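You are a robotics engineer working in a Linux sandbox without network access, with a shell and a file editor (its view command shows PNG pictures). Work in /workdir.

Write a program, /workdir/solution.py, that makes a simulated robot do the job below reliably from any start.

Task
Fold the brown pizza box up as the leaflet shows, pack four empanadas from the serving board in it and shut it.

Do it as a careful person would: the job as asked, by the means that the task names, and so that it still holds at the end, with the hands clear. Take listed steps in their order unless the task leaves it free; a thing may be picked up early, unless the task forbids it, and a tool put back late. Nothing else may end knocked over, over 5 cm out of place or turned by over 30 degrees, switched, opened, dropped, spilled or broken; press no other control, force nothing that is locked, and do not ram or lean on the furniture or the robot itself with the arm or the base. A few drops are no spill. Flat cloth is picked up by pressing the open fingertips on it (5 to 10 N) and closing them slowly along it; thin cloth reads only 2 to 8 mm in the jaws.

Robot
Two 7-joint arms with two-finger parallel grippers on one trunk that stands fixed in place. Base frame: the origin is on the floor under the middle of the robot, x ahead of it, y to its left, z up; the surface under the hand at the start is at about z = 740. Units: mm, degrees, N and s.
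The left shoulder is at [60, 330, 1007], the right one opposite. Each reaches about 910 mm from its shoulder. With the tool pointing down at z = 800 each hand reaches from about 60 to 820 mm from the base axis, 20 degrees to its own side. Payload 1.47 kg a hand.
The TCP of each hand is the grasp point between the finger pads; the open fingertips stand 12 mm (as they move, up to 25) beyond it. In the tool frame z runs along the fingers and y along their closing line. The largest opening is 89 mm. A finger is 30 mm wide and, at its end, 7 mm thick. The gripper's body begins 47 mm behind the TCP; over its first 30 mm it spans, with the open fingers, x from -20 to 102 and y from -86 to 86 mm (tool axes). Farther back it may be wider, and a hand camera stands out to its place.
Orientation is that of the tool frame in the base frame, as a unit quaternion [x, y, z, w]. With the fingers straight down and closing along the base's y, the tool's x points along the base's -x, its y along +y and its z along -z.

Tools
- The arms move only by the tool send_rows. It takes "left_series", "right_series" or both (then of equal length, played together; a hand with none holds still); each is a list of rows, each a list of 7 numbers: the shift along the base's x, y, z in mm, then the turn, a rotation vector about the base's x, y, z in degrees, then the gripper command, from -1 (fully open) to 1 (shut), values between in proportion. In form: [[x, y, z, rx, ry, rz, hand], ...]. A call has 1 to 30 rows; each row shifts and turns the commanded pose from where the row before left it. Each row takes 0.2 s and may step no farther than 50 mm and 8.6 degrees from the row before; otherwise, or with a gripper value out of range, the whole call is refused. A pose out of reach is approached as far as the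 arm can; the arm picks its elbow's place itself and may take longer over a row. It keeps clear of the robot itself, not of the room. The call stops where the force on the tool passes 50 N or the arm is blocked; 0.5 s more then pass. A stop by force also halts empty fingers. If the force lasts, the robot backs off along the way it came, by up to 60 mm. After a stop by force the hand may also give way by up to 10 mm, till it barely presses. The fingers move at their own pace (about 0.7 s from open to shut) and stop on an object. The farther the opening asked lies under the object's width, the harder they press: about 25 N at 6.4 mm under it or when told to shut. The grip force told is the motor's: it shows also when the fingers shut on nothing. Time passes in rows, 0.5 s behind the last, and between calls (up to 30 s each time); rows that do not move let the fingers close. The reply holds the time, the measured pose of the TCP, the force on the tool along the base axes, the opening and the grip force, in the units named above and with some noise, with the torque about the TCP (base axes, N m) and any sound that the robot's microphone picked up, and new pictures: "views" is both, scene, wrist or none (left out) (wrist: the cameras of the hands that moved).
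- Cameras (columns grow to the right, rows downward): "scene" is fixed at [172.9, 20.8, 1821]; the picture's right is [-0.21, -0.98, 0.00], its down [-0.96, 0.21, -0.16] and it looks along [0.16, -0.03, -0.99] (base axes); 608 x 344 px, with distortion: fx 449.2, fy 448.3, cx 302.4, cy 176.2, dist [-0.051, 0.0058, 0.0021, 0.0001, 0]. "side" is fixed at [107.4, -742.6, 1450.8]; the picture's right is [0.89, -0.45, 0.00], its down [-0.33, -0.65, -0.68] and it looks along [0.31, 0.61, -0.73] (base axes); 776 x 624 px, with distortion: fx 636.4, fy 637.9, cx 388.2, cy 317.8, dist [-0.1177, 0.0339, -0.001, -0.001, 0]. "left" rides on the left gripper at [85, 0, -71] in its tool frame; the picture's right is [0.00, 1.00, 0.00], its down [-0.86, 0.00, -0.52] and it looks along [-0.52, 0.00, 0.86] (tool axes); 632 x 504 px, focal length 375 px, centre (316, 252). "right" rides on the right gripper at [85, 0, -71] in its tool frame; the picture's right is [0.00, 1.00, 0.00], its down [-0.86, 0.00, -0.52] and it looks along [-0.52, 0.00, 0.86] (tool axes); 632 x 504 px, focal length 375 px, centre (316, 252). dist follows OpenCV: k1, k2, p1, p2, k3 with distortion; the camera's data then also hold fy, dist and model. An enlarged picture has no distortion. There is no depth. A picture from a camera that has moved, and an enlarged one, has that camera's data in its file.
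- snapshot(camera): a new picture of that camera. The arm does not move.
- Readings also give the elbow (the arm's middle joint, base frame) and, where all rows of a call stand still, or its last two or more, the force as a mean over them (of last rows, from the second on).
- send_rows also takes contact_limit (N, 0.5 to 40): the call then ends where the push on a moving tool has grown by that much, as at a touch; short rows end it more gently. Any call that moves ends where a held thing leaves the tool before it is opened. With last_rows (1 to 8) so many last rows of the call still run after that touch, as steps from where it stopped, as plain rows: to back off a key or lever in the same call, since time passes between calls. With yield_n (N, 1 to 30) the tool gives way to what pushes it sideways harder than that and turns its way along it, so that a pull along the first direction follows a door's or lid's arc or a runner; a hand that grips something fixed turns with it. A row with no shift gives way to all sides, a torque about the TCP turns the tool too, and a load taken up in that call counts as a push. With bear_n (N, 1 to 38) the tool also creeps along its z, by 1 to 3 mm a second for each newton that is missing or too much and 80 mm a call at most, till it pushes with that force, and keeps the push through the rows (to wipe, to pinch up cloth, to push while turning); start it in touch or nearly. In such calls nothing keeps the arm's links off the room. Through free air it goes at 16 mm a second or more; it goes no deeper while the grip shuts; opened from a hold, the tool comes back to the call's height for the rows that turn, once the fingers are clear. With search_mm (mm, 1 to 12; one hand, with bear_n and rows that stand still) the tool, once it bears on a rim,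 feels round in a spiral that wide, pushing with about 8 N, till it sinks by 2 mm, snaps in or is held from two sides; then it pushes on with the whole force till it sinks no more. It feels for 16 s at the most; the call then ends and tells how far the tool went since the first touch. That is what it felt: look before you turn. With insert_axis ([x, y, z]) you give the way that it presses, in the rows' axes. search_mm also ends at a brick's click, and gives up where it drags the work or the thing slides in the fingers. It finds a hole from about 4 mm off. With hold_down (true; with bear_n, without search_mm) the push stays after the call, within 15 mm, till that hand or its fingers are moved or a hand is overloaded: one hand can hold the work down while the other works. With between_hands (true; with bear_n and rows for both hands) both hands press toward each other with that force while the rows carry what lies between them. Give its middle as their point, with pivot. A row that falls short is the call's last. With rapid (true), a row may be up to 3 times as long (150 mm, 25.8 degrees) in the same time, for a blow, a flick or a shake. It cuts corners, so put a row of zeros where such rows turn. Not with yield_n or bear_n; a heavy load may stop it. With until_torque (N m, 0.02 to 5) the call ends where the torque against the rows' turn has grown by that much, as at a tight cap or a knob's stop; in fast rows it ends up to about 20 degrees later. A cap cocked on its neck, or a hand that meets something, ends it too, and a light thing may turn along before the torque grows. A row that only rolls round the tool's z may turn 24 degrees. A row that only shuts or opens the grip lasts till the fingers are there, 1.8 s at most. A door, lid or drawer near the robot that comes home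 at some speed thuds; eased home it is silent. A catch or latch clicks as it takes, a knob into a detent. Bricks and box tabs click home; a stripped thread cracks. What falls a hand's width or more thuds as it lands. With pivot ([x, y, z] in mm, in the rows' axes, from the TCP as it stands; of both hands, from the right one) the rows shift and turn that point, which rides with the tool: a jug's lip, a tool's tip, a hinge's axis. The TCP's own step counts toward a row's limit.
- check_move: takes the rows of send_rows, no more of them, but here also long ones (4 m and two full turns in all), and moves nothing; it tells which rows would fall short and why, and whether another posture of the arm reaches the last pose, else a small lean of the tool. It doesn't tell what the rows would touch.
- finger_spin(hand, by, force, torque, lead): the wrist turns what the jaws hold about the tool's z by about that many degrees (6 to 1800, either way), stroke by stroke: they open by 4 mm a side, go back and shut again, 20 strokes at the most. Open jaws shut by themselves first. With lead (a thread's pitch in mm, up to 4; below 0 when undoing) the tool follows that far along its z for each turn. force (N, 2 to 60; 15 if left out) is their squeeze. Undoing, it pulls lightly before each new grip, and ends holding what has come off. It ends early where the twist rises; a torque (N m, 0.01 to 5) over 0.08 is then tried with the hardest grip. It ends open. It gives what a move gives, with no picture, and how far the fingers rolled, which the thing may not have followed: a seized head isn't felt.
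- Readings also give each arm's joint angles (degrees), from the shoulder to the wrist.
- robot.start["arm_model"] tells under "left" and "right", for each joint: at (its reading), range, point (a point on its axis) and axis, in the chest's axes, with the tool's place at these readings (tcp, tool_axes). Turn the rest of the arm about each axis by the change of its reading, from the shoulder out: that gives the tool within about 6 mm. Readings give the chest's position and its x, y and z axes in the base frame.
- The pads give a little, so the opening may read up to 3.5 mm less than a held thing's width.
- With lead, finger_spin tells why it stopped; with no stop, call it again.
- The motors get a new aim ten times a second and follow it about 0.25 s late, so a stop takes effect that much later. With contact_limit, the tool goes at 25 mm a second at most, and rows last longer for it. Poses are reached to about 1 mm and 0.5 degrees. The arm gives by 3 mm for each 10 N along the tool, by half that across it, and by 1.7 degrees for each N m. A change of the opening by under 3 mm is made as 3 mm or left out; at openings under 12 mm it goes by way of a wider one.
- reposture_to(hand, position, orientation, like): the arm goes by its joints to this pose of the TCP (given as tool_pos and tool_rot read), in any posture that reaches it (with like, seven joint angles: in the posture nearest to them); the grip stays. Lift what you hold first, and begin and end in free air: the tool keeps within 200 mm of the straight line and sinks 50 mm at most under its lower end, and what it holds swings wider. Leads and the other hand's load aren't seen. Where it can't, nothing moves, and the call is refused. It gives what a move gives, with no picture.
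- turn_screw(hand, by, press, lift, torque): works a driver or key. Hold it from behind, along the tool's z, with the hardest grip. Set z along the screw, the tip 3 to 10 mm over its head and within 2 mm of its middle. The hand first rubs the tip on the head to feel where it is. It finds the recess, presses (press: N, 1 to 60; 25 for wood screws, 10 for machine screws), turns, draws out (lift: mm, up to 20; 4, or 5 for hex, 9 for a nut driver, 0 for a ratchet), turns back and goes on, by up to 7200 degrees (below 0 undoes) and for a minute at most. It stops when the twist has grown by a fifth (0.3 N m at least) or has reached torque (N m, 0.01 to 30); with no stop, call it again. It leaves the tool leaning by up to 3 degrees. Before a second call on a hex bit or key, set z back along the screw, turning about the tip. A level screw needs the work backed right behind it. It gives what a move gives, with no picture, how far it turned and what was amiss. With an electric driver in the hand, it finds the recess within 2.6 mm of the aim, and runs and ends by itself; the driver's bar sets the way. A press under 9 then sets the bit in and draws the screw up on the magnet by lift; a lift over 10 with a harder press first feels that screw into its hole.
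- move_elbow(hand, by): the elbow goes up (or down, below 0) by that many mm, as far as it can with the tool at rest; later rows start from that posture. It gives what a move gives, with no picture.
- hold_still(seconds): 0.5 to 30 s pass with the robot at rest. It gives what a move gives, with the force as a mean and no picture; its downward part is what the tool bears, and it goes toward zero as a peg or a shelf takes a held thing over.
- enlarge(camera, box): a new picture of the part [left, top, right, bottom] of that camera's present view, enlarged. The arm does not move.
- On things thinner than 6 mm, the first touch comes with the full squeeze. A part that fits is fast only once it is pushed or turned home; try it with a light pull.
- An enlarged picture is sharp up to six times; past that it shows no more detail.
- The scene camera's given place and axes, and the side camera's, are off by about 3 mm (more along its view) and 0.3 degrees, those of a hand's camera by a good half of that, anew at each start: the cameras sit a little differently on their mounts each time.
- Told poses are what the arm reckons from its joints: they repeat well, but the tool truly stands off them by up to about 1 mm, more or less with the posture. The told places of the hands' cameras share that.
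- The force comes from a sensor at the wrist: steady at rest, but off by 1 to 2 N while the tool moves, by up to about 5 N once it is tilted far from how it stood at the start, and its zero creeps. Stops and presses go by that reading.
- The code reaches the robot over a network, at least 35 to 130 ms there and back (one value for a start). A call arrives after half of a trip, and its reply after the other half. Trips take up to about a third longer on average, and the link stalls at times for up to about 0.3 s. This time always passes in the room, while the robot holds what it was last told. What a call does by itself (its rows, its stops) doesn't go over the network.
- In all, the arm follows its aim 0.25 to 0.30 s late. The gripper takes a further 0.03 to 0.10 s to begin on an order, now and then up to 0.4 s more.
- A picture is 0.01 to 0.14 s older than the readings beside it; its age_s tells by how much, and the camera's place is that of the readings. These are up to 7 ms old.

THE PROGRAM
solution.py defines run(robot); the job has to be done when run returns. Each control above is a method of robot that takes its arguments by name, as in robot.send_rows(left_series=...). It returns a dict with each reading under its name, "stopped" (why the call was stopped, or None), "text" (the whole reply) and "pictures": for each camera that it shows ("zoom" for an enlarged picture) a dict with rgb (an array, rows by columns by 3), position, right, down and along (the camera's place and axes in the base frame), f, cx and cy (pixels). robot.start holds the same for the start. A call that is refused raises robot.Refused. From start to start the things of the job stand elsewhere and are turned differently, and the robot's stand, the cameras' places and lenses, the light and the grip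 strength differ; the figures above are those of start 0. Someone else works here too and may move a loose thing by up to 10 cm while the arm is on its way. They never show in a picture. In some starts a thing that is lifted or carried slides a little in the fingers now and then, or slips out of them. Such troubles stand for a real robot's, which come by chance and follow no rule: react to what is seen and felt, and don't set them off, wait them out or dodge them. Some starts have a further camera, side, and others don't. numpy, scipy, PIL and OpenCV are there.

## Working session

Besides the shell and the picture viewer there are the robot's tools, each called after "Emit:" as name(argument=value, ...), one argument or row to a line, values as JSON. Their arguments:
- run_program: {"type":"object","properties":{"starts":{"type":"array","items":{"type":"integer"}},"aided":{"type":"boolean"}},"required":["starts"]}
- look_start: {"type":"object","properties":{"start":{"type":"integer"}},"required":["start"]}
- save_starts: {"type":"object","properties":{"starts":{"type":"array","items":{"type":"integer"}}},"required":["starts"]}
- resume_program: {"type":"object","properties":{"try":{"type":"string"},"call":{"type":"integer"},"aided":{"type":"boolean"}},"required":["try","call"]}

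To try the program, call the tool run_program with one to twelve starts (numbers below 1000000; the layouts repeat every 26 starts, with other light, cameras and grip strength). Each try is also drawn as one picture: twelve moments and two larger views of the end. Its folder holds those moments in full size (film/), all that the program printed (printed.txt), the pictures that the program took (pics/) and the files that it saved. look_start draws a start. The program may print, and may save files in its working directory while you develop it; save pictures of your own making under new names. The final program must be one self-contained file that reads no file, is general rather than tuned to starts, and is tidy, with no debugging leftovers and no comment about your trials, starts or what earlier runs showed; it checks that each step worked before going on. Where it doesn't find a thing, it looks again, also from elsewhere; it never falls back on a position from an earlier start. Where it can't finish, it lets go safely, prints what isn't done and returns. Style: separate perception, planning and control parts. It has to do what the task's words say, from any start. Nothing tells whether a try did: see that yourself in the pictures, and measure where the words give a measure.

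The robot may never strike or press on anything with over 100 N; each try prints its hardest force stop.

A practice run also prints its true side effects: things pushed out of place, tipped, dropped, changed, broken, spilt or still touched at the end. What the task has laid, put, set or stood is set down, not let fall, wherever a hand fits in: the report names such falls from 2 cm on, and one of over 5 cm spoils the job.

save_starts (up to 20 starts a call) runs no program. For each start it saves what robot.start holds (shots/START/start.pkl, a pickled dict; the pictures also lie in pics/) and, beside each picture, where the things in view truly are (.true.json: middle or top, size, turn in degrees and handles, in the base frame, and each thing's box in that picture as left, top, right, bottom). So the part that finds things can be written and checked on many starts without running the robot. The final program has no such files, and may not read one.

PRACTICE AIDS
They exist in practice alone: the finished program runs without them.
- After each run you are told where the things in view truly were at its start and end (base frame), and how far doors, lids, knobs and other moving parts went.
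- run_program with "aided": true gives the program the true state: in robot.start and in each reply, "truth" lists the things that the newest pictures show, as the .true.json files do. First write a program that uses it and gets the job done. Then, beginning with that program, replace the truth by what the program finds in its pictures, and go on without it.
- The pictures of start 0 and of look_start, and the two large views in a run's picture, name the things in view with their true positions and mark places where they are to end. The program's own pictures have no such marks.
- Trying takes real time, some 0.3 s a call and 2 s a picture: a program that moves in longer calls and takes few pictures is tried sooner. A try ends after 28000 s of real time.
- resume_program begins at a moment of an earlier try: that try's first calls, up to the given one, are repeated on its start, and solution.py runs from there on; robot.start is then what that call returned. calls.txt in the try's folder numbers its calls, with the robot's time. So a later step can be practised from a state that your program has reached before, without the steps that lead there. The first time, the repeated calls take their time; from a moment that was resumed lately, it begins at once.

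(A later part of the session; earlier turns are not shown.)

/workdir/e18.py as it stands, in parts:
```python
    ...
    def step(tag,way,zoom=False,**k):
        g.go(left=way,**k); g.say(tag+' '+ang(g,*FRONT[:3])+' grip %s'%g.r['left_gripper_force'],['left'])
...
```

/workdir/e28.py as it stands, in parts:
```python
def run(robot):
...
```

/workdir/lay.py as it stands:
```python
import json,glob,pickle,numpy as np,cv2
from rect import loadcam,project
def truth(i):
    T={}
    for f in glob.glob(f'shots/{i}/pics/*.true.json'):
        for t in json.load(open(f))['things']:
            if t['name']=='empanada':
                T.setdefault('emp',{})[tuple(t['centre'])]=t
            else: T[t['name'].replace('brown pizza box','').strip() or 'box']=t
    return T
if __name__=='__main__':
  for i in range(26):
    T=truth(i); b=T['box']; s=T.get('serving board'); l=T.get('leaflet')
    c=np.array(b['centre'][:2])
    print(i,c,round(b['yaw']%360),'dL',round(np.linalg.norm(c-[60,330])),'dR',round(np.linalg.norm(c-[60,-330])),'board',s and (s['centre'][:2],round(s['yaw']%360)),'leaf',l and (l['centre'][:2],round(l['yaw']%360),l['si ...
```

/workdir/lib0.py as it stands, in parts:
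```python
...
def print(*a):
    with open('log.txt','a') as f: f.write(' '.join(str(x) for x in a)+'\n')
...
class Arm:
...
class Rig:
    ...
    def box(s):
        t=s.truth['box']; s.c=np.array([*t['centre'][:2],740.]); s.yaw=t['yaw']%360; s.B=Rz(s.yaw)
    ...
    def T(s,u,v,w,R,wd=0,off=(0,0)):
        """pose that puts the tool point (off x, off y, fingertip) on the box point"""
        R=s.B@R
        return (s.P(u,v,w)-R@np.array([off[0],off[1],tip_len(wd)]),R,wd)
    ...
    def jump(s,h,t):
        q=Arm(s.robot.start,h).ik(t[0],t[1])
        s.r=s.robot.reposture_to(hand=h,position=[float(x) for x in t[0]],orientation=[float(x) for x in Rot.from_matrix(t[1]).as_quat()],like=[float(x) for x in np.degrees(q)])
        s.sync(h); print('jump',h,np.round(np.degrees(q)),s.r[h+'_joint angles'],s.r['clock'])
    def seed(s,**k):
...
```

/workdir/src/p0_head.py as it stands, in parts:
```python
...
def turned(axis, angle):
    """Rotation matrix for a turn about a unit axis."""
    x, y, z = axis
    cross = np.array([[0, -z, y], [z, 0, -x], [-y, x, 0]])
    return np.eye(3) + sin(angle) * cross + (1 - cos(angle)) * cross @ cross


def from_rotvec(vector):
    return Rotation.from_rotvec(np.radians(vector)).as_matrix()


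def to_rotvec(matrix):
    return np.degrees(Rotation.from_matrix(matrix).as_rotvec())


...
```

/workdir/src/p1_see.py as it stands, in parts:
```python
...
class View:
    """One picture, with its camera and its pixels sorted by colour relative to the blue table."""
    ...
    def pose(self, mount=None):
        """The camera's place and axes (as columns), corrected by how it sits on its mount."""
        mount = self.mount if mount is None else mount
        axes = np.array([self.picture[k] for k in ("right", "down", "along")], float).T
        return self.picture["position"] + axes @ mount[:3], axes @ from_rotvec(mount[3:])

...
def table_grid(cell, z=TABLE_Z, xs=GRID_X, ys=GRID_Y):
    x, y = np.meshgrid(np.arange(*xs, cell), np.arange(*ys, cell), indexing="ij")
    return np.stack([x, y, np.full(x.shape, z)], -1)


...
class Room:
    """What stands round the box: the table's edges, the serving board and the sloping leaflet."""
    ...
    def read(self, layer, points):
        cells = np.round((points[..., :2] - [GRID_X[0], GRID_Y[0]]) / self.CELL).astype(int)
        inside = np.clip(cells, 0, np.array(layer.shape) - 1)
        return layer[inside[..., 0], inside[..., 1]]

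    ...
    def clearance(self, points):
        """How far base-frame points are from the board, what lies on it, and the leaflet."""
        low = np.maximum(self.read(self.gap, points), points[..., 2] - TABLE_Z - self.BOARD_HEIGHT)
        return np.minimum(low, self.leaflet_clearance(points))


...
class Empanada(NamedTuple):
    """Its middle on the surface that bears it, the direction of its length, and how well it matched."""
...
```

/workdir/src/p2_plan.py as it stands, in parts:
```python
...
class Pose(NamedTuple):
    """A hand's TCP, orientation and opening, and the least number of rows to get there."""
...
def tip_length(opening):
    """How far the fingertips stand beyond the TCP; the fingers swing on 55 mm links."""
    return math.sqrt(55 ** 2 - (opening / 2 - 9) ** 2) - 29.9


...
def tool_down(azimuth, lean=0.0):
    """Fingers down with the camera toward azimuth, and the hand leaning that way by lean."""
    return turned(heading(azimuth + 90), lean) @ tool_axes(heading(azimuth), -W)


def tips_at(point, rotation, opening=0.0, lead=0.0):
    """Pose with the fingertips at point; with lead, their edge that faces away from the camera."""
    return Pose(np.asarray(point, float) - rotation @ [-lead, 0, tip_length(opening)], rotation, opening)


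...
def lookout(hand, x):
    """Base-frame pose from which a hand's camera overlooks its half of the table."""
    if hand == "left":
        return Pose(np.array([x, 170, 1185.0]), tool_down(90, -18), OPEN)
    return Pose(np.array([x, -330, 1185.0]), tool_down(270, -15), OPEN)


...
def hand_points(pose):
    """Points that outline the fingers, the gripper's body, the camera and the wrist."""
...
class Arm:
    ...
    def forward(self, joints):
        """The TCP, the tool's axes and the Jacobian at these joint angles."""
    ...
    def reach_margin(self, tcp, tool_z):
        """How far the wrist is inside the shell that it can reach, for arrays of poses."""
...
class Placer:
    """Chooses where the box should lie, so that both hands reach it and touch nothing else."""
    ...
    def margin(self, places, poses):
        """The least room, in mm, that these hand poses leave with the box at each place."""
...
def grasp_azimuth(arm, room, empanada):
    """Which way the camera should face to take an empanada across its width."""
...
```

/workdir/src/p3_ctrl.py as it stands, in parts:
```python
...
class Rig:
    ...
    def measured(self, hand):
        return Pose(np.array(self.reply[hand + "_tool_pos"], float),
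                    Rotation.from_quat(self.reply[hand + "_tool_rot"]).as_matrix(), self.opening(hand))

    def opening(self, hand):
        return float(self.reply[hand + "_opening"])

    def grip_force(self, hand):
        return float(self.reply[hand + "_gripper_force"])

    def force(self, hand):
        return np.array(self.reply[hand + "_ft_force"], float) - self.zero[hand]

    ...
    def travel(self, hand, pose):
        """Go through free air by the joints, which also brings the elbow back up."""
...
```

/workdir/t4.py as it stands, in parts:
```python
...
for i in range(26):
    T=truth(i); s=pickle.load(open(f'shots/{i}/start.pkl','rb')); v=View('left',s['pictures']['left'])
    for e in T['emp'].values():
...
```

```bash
    # Moving in the box frame

    def move(self, **arguments):
        return self.rig.move(**{name: [pose.on(self.box) for pose in value] if name in HANDS else value
                                for name, value in arguments.items()})

    def travel(self, hand, pose):
        self.rig.travel(hand, pose.on(self.box))

    def force(self, hand):
        return self.rig.force(hand) @ self.box.axes

    def approach(self, hand, pose):
        """Bring a hand to just above pose, looking on the way and feeling for walls in the way."""
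        self.travel(hand, pose.moved(190 * W))
        self.look(hand)
        self.move(**{hand: [pose.moved(70 * W)]})
        if self.move(**{hand: [pose.moved(4 * W)]}, step=5, contact_limit=5):
            raise Failed(f"the {hand} hand met something on its way down")

    def hold(self, hand, pose):
        """Hold the base down with one hand, unless that hand holds it there already."""
        if self.holder is not pose:
            self.unhold()
            self.approach(hand, pose)
            self.rig.hold(hand, pose.on(self.box), self.HOLD_FORCE)
            self.holder = pose

    def unhold(self):
        """End any hold, and look round with both hands."""
        if self.rig.holding:
            for hand in HANDS:
                self.rig.release(hand)
            self.holder = None
            self.survey()

    # Sliding the box to where the hands can work on it

    def place(self, station):
        if any(pose is self.holder for _, pose in STATIONS[station]):
            return
        self.unhold()
        for _ in range(3):
            if self.locked:
                movers = [("left", front_jaws(-18.5, 25, 11.5))]
            else:
                flat = self.box["front wall"] + self.box["wall top"] + self.box["inner wall"] < 10
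                movers = [("left", presser(0, -158 if flat else -30, 270, 6, 0)), ("right", presser(0, 200, 90, 0, 0))]
            goal = Placer(self.rig.arms, self.room).choose(self.box, station, movers)
            if goal is None:
                break
            self.slide(dict(movers), goal)
            self.survey()
        if not self.eyes.mounts:
            self.calibrate()

    def slide(self, movers, goal):
        """Slide the box to goal: a tray by its front wall, a blank under a fingertip of each hand."""
        for hand, pose in movers.items():
            self.approach(hand, pose)
        start = self.box
        change = {"x": goal["x"] - start["x"], "y": goal["y"] - start["y"], "yaw": wrap(goal["yaw"] - start["yaw"])}
        count = math.ceil((math.hypot(change["x"], change["y"]) + 3.5 * abs(change["yaw"])) / 10) + 1
        boxes = [start.changed({name: start[name] + share * change[name] for name in change})
                 for share in np.linspace(0, 1, count + 1)]

        def way(hand):
            pose = movers[hand]
            if self.locked:
                held = [pose.opened(0).on(box) for box in boxes]
            else:
                held = [self.rig.pressed(hand, pose.on(box), self.SLIDE_FORCE) for box in boxes]
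            return [pose.on(start).slow(5), held[0].slow(5), *held, held[-1].slow(2),
                    pose.moved(2 * W).on(goal).slow(5), pose.moved(130 * W).on(goal)]

        self.rig.move(**{hand: way(hand) for hand in movers})
        self.box = goal

    # Folding

    def lift_edge(self, hand, pusher, out, crease, length, push, top):
        """Lift a flat panel by pressing the fingers' narrow side on its cut edge and swinging it up.

        pusher(distance, w) is the pose at that distance from the crease, in the direction out.
        """
        for _ in range(4):
            self.travel(hand, pusher(length + 7, 130))
            self.look(hand, [crease])
            start = max(0.0, self.box[crease])
            edge = length * cos(start)
            self.move(**{hand: [pusher(length + 7, 4)]})
            if start > 35:
                return
            self.rig.tare(hand)
            away = unit((self.rig.told[hand].position - self.rig.arms[hand].shoulder) * [1, 1, 0])
            rise = -0.2 * (self.box.axes @ out) @ away
            pose = pusher(edge - push / 3, -0.8 + rise * push * 2 / 3)
            self.move(**{hand: [pusher(length + 7, -0.4).slow(5), pusher(edge + 1, -0.8).slow(4), pose.slow(4)]})
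            for _ in range(4):
                force = self.force(hand)
                if force @ out > push - 1.5 and force[2] < 5:
                    break
                more = np.clip(push - force @ out, 0, 8)
                pose = pose.moved(-out * self.rig.GIVE * more + W * (rise * more + 0.4 * (force[2] - 2)))
                self.move(**{hand: [pose]}, step=2)
            self.move(**{hand: [pose.moved(out * (length * cos(a) - edge) + W * (length * (sin(a) - sin(start)) + 0.5))
                                for a in np.arange(start + 4, top + 1, 4)]})
            if self.force(hand) @ out > 2:
                return
            self.move(**{hand: [pusher(length + 7, length * sin(top)), pusher(length + 7, 130)]})
        raise Failed(f"the {crease} slips off the fingers")

    def fold_side(self, side):
        """Lift a side and press it right over, so that it springs back to about upright."""
        pusher = partial(side_pusher, side)
        self.hold("left", side_holder(side))
        self.lift_edge("right", pusher, side * U, side_name(side), SIDE_HEIGHT, push=15, top=52)
        way = [pusher(*p) for p in ((13, 36), (-10, 36), (-46, 36), (-51, 26), (-54, 16), (-55, 11))]
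        self.expect({side_name(side): 82, ear_name(side, FRONT): -30, ear_name(side, BACK): -30})
        self.move(right=way, step=5)
        pose = way[-1]
        for _ in range(4):
            if self.rig.tip_height("right") < 18.6 or self.force("right")[2] > 33:
                break
            pose = pose.moved([-side * 0.5, 0, -4])
            self.move(right=[pose], step=2)
        self.move(right=[pusher(-48, 36), pusher(-15, 38), pusher(0, 38).slow(4), pusher(14, 38).slow(6),
                         pusher(25, 45)], step=8)
        self.move(right=[pusher(35, 150)])
        self.rig.release("left")
        self.holder = None

    def fold_ears(self, end):
        """Sweep both ears at one end well past square, so that they stay about square."""
        hand, holder, last = ("right", ("left", BACK_EAR_HOLDER), 148) if end == BACK else \
            ("left", ("right", FRONT_HOLDER), 135)
        self.hold(*holder)
        for side in (NEAR, FAR):
            name, pusher = ear_name(side, end), partial(ear_pusher, side, end)
            if self.box[name] > 60:
                continue
            self.travel(hand, pusher(-78, 58, 150))
            self.look(hand, [name])
            self.expect({name: 83})
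            self.move(**{hand: [pusher(-78, 58), *map(pusher, np.linspace(-65, last, 18)),
                                *map(pusher, np.linspace(last - 10, 35, 8)), pusher(35, 46, 150)]})

    def fold_front(self):
        """Raise the front wall, roll the inner wall over the ears and press its tabs into their slots."""
        self.hold("right", FRONT_HOLDER)
        self.lift_edge("left", front_pusher, -V, "front wall", 100, push=15, top=52)
        self.expect({"front wall": 33})
        self.move(left=[front_pusher(35, 80), front_pusher(15, 82), front_pusher(50, 78), front_pusher(95, 70),
                        front_pusher(105, 130)], step=9)
        self.move(left=[front_jaws(105, 150)])
        self.look("left", ["front wall"])
        start = self.box["front wall"]
        if start < 20:
            raise Failed("the front wall fell back")
        self.move(left=[front_jaws(112 * cos(start) + 11, 100 * sin(start) - 7),
                        *(front_jaws(100 * cos(a) + 8.5, 100 * sin(a) - 9) for a in np.arange(start + 2, 88, 5)),
                        front_jaws(8.5, 91)])
        self.move(left=[front_jaws(3 - 42 * sin(a) + 1.5 * cos(a), 49 + 42 * cos(a) + 5 * sin(a))
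                        for a in np.linspace(5, 90, 16)] + [front_jaws(-38, 55, 12).slow(5)])
        self.move(left=[front_jaws(-36, 44, 12), front_jaws(-34, 35, 5), front_jaws(-26, 22, 3),
                        front_jaws(-16, 16, 2)], step=4)
        self.expect(self.LOCKED_FRONT)
        self.rig.clicks = 0
        for _ in range(3):
            self.lock_front()
            if self.rig.clicks >= 2:
                self.locked = tuple(self.LOCKED_FRONT)
                self.move(left=[front_jaws(-4, 150)])
                return
            self.move(left=[front_jaws(-30, 70, 8), front_jaws(-30, 22, 6)], step=10)
        raise Failed("the tabs don't click into their slots")

    def lock_front(self):
        """Pinch the inner wall upright at its foot, then press the wall's top down."""
        pinch = front_jaws(-18, 6, 2).opened(0)
        self.move(left=[front_jaws(-27, 22, 4).slow(3), front_jaws(-27, 6, 4).slow(6), pinch.slow(6)])
        for _ in range(3):
            pinch = pinch.moved(-4 * V)
            self.move(left=[pinch.slow(3)])
            if self.rig.opening("left") < 13:
                break
        self.move(left=[pinch.opened(20).slow(5), front_jaws(-14, 60, 7), front_jaws(-4, 60).slow(4)], step=15)
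        self.move(left=[front_jaws(-4, 53), front_jaws(-4, 43).slow(12), front_jaws(-4, 70)], step=10)

    def pinched(self, what):
        if not 1.2 < self.rig.opening("right") < 6:
            raise Failed(f"the jaws have missed the {what}")

    def raise_back_wall(self):
        """Lift the lid's end off the table, take it by the flap and swing the back wall up."""
        self.hold("left", LID_HOLDER)
        length = FLAP_V + FLAP_LENGTH - LID_V
        if self.box["back wall"] + self.box["lid"] < 8:
            self.lift_edge("right", lid_pusher, V, "lid", length, push=10, top=36)
            self.expect({"lid": 14})
            self.move(right=[lid_pusher(length + 7, length * sin(30)), lid_pusher(length + 7, 170)], step=12)
        self.travel("right", lid_pusher(length + 7, 200))
        self.look("right", ["lid"])
        wall, lid = self.box["back wall"], self.box["lid"]
        if wall + lid < 6.5:
            raise Failed("the lid fell back")
        jaws = partial(flap_jaws, opening=30, elevation=max(35, wall + lid))
        self.move(right=[jaws(wall, lid + 25, 0, -50), jaws(wall, lid + 5, 0, -40), jaws(wall, lid, 0, -15)])
        self.move(right=[jaws(wall, lid, 0, 24), jaws(wall + 2, max(lid, 20), 0, 24),
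                         flap_jaws(wall + 2, max(lid, 20), 8, 24).slow(5)], step=10)
        self.pinched("flap")
        self.expect({"back wall": 32, "lid": 17})
        self.move(right=[flap_jaws(4 + 16 * s, 22 + 24 * s, 8 - 8 * s, 24) for s in np.linspace(0, 1, 9)]
                  + [flap_jaws(20 + 72 * s, 46 - 36 * s, -14 * s, 24 - 2 * s) for s in np.linspace(0.08, 1, 14)])
        self.move(right=[flap_jaws(92 - 42 * s, 10 + 15 * s, 14 * s - 14, 22 + 2 * s) for s in np.linspace(0.1, 1, 10)])
        self.move(right=[flap_jaws(46, 25, 0, 24, 40).slow(6), flap_jaws(44, 24, 0, -70, 40)], step=15)

    def fold_wing(self, side):
        """Turn a wing in with the jaws, then squeeze it flat on the lid, so that it stays square."""
        name = wing_name(side)
        self.hold("left", LID_HOLDER)

        def posed(maker):
            return partial(maker, self.box["back wall"], self.box["lid"], side)

        self.travel("right", posed(wing_jaws)(0, 265, 40))
        self.move(right=[posed(wing_jaws)(0, 205, 40)])
        self.look("right")
        if self.box[name] < 40:
            jaws, start = posed(wing_jaws), max(0.0, self.box[name])
            self.move(right=[jaws(start, 205, 40), jaws(start, 121, 40), jaws(start, 121).slow(4)], step=20)
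            self.pinched(name)
            self.expect({name: 53})
            self.move(right=[jaws(a, 121) for a in (*np.linspace(start + 7, 105, 14), *np.linspace(98, 58, 7))]
                      + [jaws(58, 121, 25).slow(4), jaws(58, 200, 25), jaws(0, 205, 40)], step=25)
            self.look("right")
        squeezer = posed(wing_squeezer)
        self.move(right=[squeezer(55, 195), squeezer(48)], step=20)
        self.expect({name: 90})
        self.move(right=[squeezer(13), squeezer(-10, rear=-5, front=25), squeezer(-10, rear=3, front=3).slow(4)], step=6)
        self.move(right=[squeezer(-10, rear=-5).slow(6), squeezer(5, rear=-6).slow(3), squeezer(22).slow(6),
                         squeezer(48), squeezer(55, 265)])

    def fold_flap(self):
        """Take the flap by its end and turn it in past square."""
        self.hold("left", LID_HOLDER)
        self.travel("right", flap_jaws(*self.lid_angles(), -90, 40))
        self.look("right")
        wall, lid, flap = self.lid_angles()
        self.move(right=[flap_jaws(wall, lid, flap, -30, 40), flap_jaws(wall, lid, flap, 24, 40),
                         flap_jaws(wall, lid, flap, 24).slow(5)], step=15)
        self.pinched("flap")
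        self.expect({"flap": 50, "back wall": 26})
        self.move(right=[flap_jaws(20, 2, a, 24) for a in np.linspace(flap + 12, 104, 13)]
                  + [flap_jaws(20 + (wall - 20) * s, 2 + (lid - 2) * s, 104 - 47 * s, 24)
                     for s in np.linspace(0.15, 1, 7)])
        self.move(right=[flap_jaws(wall, lid, 57, 24, 40).slow(5), flap_jaws(wall, lid, 57, -70, 40)], step=20)

    def lid_angles(self):
        return self.box["back wall"], self.box["lid"], self.box["flap"]

    # Packing

    BOARD_Z, FLOOR_Z = TABLE_Z + 12, TABLE_Z + CARD
    GRIP_FORCE, GRIP_STIFFNESS = 3.8, 1.35

    def in_box(self, point):
        u, v, _ = self.box.to_local(point)
        return abs(u) < SIDE_U and abs(v) < WALL_V

    def sort_empanadas(self):
        """The empanadas in the latest survey: those in their slots, by slot, and the others."""
        seen = []
        for view in self.views:
            seen += [e for e in find_empanadas(view, self.BOARD_Z) if not self.in_box(e.foot)]
            seen += [e for e in find_empanadas(view, self.FLOOR_Z) if self.in_box(e.foot)]
        packed, loose, taken = {}, [], []
        for empanada in sorted(seen, key=lambda e: -e.score):
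            if len(taken) == 4 or any(np.linalg.norm(empanada.foot - foot) < 32 for foot in taken):
                continue
            taken.append(empanada.foot)
            offsets = np.abs(self.box.to_local(empanada.foot)[:2] - SLOTS)
            slot = SLOTS[np.argmin(offsets.sum(1))]
            askew = abs(wrap(2 * (empanada.yaw - self.box["yaw"]))) / 2
            if offsets.max(1).min() < 14 and askew < 18:
                packed[slot] = empanada
            else:
                loose.append(empanada)
        return packed, loose

    def pack(self):
        for _ in range(7):
            packed, loose = self.sort_empanadas()
            if len(packed) == 4:
                return
            if not loose:
                self.search_table()
                packed, loose = self.sort_empanadas()
            if not loose:
                raise Failed("an empanada is missing")
            slot = next(slot for slot in SLOTS if slot not in packed)
            self.carry(min(loose, key=lambda e: np.linalg.norm(e.foot - self.box.origin)), slot)
            self.survey()

    def search_table(self):
        """Add pictures from other places to the latest survey."""
        self.views.append(self.eyes.look("scene"))
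        for x, y in ((560, 330), (380, 400), (470, 20)):
            self.rig.travel("left", Pose(np.array([x, y, 1130.0]), tool_down(0, -15), OPEN))
            self.views.append(self.eyes.look("left"))

    def measure_empanada(self, empanada):
        """Look at an empanada from right above it; returns it and the azimuth at which to take it."""
        for _ in range(3):
            azimuth = grasp_azimuth(self.rig.arms["left"], self.room, empanada)
            self.rig.travel("left", tips_at(empanada.foot + 135 * W, tool_down(azimuth), OPEN))
            view = self.eyes.look("left")
            x, y, _ = empanada.foot
            ring = view.project(empanada.foot + np.array([[34 * heading(empanada.yaw + a) for a in (70, 110, 250, 290)]]))
            z = self.FLOOR_Z if self.in_box(empanada.foot) else \
                TABLE_Z if view.sample(view.table, ring).mean() > 0.6 else self.BOARD_Z
            found = find_empanadas(view, z, 1.0, (x - 110, x + 110), (y - 110, y + 110))
            if not found:
                break
            before, empanada = empanada, min(found, key=lambda e: np.linalg.norm(e.foot - empanada.foot))
            if np.linalg.norm((empanada.foot - before.foot)[:2]) < 15:
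                return empanada, azimuth + wrap(2 * (empanada.yaw - azimuth)) / 2
        raise Failed("the empanada isn't where it was")

    def grip_gently(self, pose):
        """Close on an empanada till the grip is firm but leaves no dent; returns the pose that holds it."""
        asked = 46.0
        for _ in range(6):
            self.rig.move(left=[pose.opened(asked), pose.opened(asked).slow(3)])
            force = self.rig.grip_force("left")
            if force > self.GRIP_FORCE - 1:
                return pose.opened(asked)
            less = min(3.0, (self.GRIP_FORCE - force) / self.GRIP_STIFFNESS)
            if less < 3:
                self.rig.move(left=[pose.opened(asked + 3.5), pose.opened(asked + 3.5)])
            asked -= less
        raise Failed("the jaws have missed the empanada")

    def carry(self, empanada, slot):
        empanada, azimuth = self.measure_empanada(empanada)
        rig = self.rig

        def at(foot, height, angle, opening):
            return tips_at(foot + height * W, tool_down(angle), 46).opened(opening)

        rig.move(left=[at(empanada.foot, 45, azimuth, 62)])
        if rig.move(left=[at(empanada.foot, 4, azimuth, 62)], step=5, contact_limit=2.5):
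            raise Failed("the fingers met something beside the empanada")
        grip = self.grip_gently(at(empanada.foot, 4, azimuth, 62)).opening
        high = 72 + TABLE_Z - empanada.foot[2]
        rig.move(left=[at(empanada.foot, 14, azimuth, grip).slow(2), at(empanada.foot, high, azimuth, grip)],
                 step=20, carrying=True)

        def target():
            foot = self.box.to_base((*slot, CARD))
            middle = outward(rig.arms["left"], foot)
            return foot, middle + wrap(self.box["yaw"] + 180 - middle)

        foot, angle = target()
        midway = at((foot + empanada.foot) / 2, high, (azimuth + angle) / 2, grip)
        rig.move(left=[midway, at(foot, 70, angle, grip)], step=30, carrying=True)
        try:
            self.look("left")
        except Failed:
            rig.move(left=[midway, at(empanada.foot, high, azimuth, grip), at(empanada.foot, 4, azimuth, grip)],
                     step=20, carrying=True)
            raise
        foot, angle = target()
        rig.move(left=[at(foot, 70, angle, grip), at(foot, 10, angle, grip), at(foot, 4, angle, grip).slow(3)],
                 step=15, carrying=True)
        rig.move(left=[at(foot, 4, angle, 54).slow(4), at(foot, 130, angle, 54)], step=25)

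    # Shutting

    def shut(self):
        """Push the lid over with one hand while the other steers the flap in behind the front wall."""
        self.travel("left", flap_guide(-190, 170))
        wall, lid, _ = self.lid_angles()
        self.travel("right", lid_closer(wall, lid, 0).moved([0, 60, 130]))
        self.look("right")
        wall, lid, _ = self.lid_angles()
        first = lid_closer(wall, lid, 0)
        self.move(right=[first.moved([0, 20, 40]), first.moved(15 * V)])
        self.move(right=[first], step=8)
        self.move(right=[lid_closer(wall + (92 - wall) * s, lid + (30 - lid) * s, 128 - 60 * max(0, s - 0.55))
                         for s in np.linspace(0.05, 1, 20)])
        self.move(right=[lid_closer(92, 30 + 20 * s, 101 - 20 * s, s) for s in np.linspace(0.2, 1, 5)]
                  + [lid_closer(92, 50 + 15 * s, 81 - 11 * s, 1 + s) for s in np.linspace(0.2, 1, 5)])
        if self.force("right")[2] > 9:
            raise Failed("the wings have caught on the sides")
        tips = [flap_crease(91, 65) - FLAP_LENGTH * slope(a) for a in np.linspace(26, 80, 10)]
        self.move(left=[flap_guide(tips[0][1] - 15, tips[0][2] - 12)])
        self.move(left=[flap_guide(v + 1, w - 12) for _, v, w in tips])
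        self.move(left=[flap_guide(-64, 58).slow(5), flap_guide(-70, 58).slow(5)],
                  right=[lid_closer(91, 76, 70, 3, 8).slow(5), lid_closer(91, 83, 70, 4, 2).slow(5)])
        press = presser(-25, -55, 270, 12, 0, w=50)
        self.move(left=[flap_guide(-90, 62), flap_guide(-90, 110), press.moved(37 * W)], step=15)
        self.expect({"back wall": 88, "lid": 92, "flap": 88})
        self.move(left=[press.moved(10 * W).slow(5), press.slow(6)])
        caught = self.force("left")[2] > 8
        self.move(left=[press.moved(37 * W), flap_guide(-150, 180)],
                  right=[tips_at((25, 30, 100), tool_down(90)), tips_at((25, 150, 190), tool_down(90))], step=20)
        if caught:
            raise Failed("the flap has caught on the front wall")


def run(robot):
    Job(robot).run()
E
```

```text
(no output)
```

```bash
cd /workdir && cat > dry.py <<'E'
import sys,pickle,glob,time
exec(''.join(open(f).read() for f in sorted(glob.glob('src/p*.py'))))
from lay import truth
def true_pose(T):
    b=T['box']; return dict(x=b['centre'][0],y=b['centre'][1],yaw=b['yaw']%360)
def seed_ik(arm,pose,q):
    q=q.copy(); free=[0,1,3,4,5,6]; w=np.array([1/300]*3+[1]*3)
    for _ in range(30):
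        p,R,J=arm.forward(q); e=w*np.r_[pose.position-p,np.radians(to_rotvec(pose.rotation@R.T))]
        if np.abs(e).max()<2e-3: return q
        J=w[:,None]*J[:,free]; d=np.degrees(J.T@np.linalg.solve(J@J.T+1e-4*np.eye(6),e)); q[free]+=d*min(1,20/np.abs(d).max())
def chain(arm,q):
    rot,shift,P=np.eye(3),np.zeros(3),[]
    for p,a,d in zip(arm.points,arm.axes,q-arm.at):
        P.append(rot@p+shift); t=turned(a,d); rot,shift=rot@t,shift+rot@(p-t@p)
    tcp=rot@arm.tcp+shift; R=rot@arm.tool
    L=[P[1]-[0,0,200],P[1],P[2],P[3],P[4],P[6],tcp-100*R[:,2]]
    return np.concatenate([np.linspace(a,b,8) for a,b in zip(L,L[1:])])
def hand_cloud(pose):
    f=pose.opening/2; t=tip_length(pose.opening); b=45+0.4*pose.opening
    P=[(x,s*(f+y),z) for s in(-1,1) for x in(-12,12) for y,z in((4,t),(8,t-25),(14,t-48))]+[(0,s*b,z) for s in(-1,1) for z in(-50,-80)]+[(x,y,z) for x,y,z in((100,0,-60),(100,0,-90),(60,0,-70),(-60,0,-110),(-35,0,-90),(0,0,-60))]+[(40*cos(a),50*sin(a),z) for a in range(0,360,45) for z in(-110,-150)]
    return pose.position+np.array(P)@pose.rotation.T
class Fake:
    class Refused(Exception): pass
    def __init__(s,start):
        s.start=start; s.arms={h:Arm(start,h) for h in HANDS}; s.q={h:np.array(start[h+'_joint angles'],float) for h in HANDS}
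        s.pose={h:Pose(np.array(start[h+'_tool_pos']),Rotation.from_quat(start[h+'_tool_rot']).as_matrix(),88.9) for h in HANDS}; s.t=0; s.worst={}; s.tag=''; s.calls=0
    def note(s,k,v):
        if v<s.worst.get(k,(1e9,))[0]: s.worst[k]=(round(float(v)),s.tag)
    def check(s,jump=''):
        for h in HANDS:
            a=s.arms[h]; s.note('joint',min((s.q[h]-a.low).min(),(a.high-s.q[h]).min()))
            s.note('room',s.job.room.clearance(hand_points(s.pose[h])).min() if s.job.room else 999)
            s.note('reach',a.reach_margin(s.pose[h].position,s.pose[h].rotation[:,2])); s.note('q5sing',abs(sin(s.q[h][5]))*57)
        A,B=(chain(s.arms[h],s.q[h]) for h in HANDS); s.note('arms'+jump,np.linalg.norm(A[:,None]-B,axis=2).min())
        A,B=(hand_cloud(s.pose[h]) for h in HANDS); s.note('hands'+jump,np.linalg.norm(A[:,None]-B,axis=2).min())
        if jump and s.job.box:
            R=s.job.box.place(RIM_PANEL,RIM); s.note('jumpbox',np.linalg.norm(hand_cloud(s.pose[s.jh])[:,None]-R,axis=2).min())
    def reply(s,**k):
        r=dict(stopped=None,text='heard: click, click',clock=s.t); s.calls+=1
        for h in HANDS:
            p=s.pose[h]; r.update({h+'_tool_pos':p.position,h+'_tool_rot':Rotation.from_matrix(p.rotation).as_quat(),h+'_opening':max(p.opening,3),h+'_gripper_force':3.5*(p.opening<44),h+'_ft_force':[0,0,30.*('bear_n' in k)]})
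        return r
    def send_rows(s,left_series=None,right_series=None,**k):
        ser={h:v for h,v in(('left',left_series),('right',right_series)) if v}; n=len(next(iter(ser.values()))); assert n<=30 and all(len(v)==n for v in ser.values())
        for i in range(n):
            dt=0.2
            for h,v in ser.items():
                r=np.array(v[i]); assert np.linalg.norm(r[:3])<=50 and np.linalg.norm(r[3:6])<=8.6
                p=s.pose[h]; s.pose[h]=Pose(p.position+r[:3],from_rotvec(r[3:6])@p.rotation,(1-r[6])/2*OPEN); q=seed_ik(s.arms[h],s.pose[h],s.q[h])
                if q is None: s.note('NOIK '+h,0)
                else: s.q[h]=q
                if 'contact_limit' in k: dt=max(dt,np.linalg.norm(r[:3])/25)
            s.t+=dt; s.check()
        s.t+=0.7; return s.reply(**k)
    def reposture_to(s,hand,position,orientation,like):
        q0=s.q[hand]; s.jh=hand
        for f in np.linspace(0.05,1,20):
            s.q[hand]=q0+f*(np.array(like)-q0); p,R,_=s.arms[hand].forward(s.q[hand]); s.pose[hand]=Pose(p,R,s.pose[hand].opening); s.check('J')
        s.t+=3; return s.reply()
def room_of(i,start,box):
    vs=[View(c,start['pictures'][c]) for c in('left','right','scene','side')]
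    for v in vs[2:]: v.paper=v.paper&False; v.wood=v.wood&False; v.pastry=v.pastry*0
    vs[0].paper=vs[0].paper&False
    r=Room(vs,box); T=truth(i); E=np.array([e['centre'] for e in T['emp'].values()]); c=E.mean(0); d=np.linalg.svd(E-c)[2][0]; n=np.cross(W,d); g=table_grid(4)-c
    r.gap=np.hypot(np.maximum(0,np.abs(g@d)-158),np.maximum(0,np.abs(g@n)-73)); return r
class DryJob(Job):
    def survey(s,unsure=()):
        x=float(np.clip(s.box['x']+20,400,500))
        for h in HANDS:
            if h not in s.rig.holding: s.rig.travel(h,lookout(h,x))
        s.room=s.ROOM
    def look(s,hand,unsure=()): s.rig.robot.t+=0.3
    def calibrate(s):
        for hand,poses in CALIBRATION_POSES.items():
            home=s.rig.told[hand]
            for p in poses: s.travel(hand,p)
            s.rig.travel(hand,home)
        s.eyes.mounts={1:1}
    def lift_edge(s,hand,pusher,out,*a,**k):
        s.force=lambda h:15*out; Job.lift_edge(s,hand,pusher,out,*a,**k); del s.force
    def slide(s,m,goal):
        s.moves.append('%s>(%d,%d,%d)'%(s.rig.robot.tag.split()[-1] if 0 else s.st[:6],goal['x'],goal['y'],goal['yaw'])); t=s.rig.robot.tag; s.rig.robot.tag='slide '+s.st; Job.slide(s,m,goal); s.rig.robot.tag=t
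    def place(s,st):
        s.st=st; Job.place(s,st); b=s.box; m=Placer(s.rig.arms,s.room).margin(np.array([[b['x'],b['y'],b['yaw']]]),STATIONS[st])[0]
        if m<0: s.moves.append('[%s %d]'%(st,m))
    def carry_out(s,step):
        s.rig.robot.tag=step.name.replace('folding ','').replace('the ',''); return Job.carry_out(s,step)
    def sort_empanadas(s): return s.packed,s.loose
    def measure_empanada(s,e):
        az=grasp_azimuth(s.rig.arms['left'],s.room,e); s.rig.travel('left',tips_at(e.foot+135*W,tool_down(az),OPEN)); return e,az
    def carry(s,e,slot):
        s.room=type('R',(),dict(clearance=s.ROOM.leaflet_clearance,leaflet_clearance=s.ROOM.leaflet_clearance))
        Job.carry(s,e,slot); s.packed[slot]=e; s.loose=[o for o in s.loose if o is not e]
for i in map(int,sys.argv[1:]) if len(sys.argv)>1 else range(26):
    start=pickle.load(open(f'shots/{i}/start.pkl','rb')); T=truth(i); f=Fake(start); j=DryJob(f); f.job=j; j.moves=[]
    j.box=Box(true_pose(T)); j.ROOM=room_of(i,start,j.box); j.packed={}; j.loose=[Empanada(np.array([*e['centre'][:2],752.]),e['yaw'],1) for e in T['emp'].values()]
    out=[]; _p=print; print=lambda *a:out.append(' '.join(map(str,a))); j.run(); print=_p
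    lim={'joint':8,'room':5,'reach':-8,'arms':125,'armsJ':125,'hands':22,'handsJ':30,'jumpbox':25,'q5sing':12}
    print(i,'foot %d'%j.ROOM.foot[1] if j.ROOM.foot else 'NOFOOT','t=%d'%f.t,f.calls,' '.join(j.moves),{k:v for k,v in f.worst.items() if v[0]<lim.get(k,1)},out[:-1][:2] if 'Not' in out[-1] else '',flush=True)
E
time python3 dry.py 15 3 12 25
```

```text
15 foot 685 t=626 240 near s>(450,-160,196) lid>(360,-180,192) {'joint': (-48, "lid's near wing"), 'reach': (-22, "lid's far wing"), 'arms': (122, 'shutting box')} 
3 foot 602 t=708 274 far si>(360,-140,176) near s>(420,-110,188) back e>(410,-290,200) front>(380,-200,188) {'joint': (-49, "lid's near wing"), 'reach': (-30, "lid's far wing"), 'arms': (122, 'shutting box'), 'NOIK right': (0, "lid's far wing")} 
12 foot 752 t=658 254 far si>(460,-140,180) front>(470,-140,192) lid>(470,-100,180) {'joint': (-66, "lid's near wing"), 'reach': (-25, "lid's far wing"), 'arms': (120, 'near side up')} 
25 foot 565 t=732 282 far si>(330,-230,180) near s>(420,-230,176) [near side -22] back e>(390,-330,200) front>(330,-230,176) lid>(330,-230,188) {'joint': (-42, "lid's near wing"), 'reach': (-21, 'near side up'), 'arms': (122, 'shutting box')} 
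real	0m31.790s
user	0m30.912s
sys	0m0.836s
```

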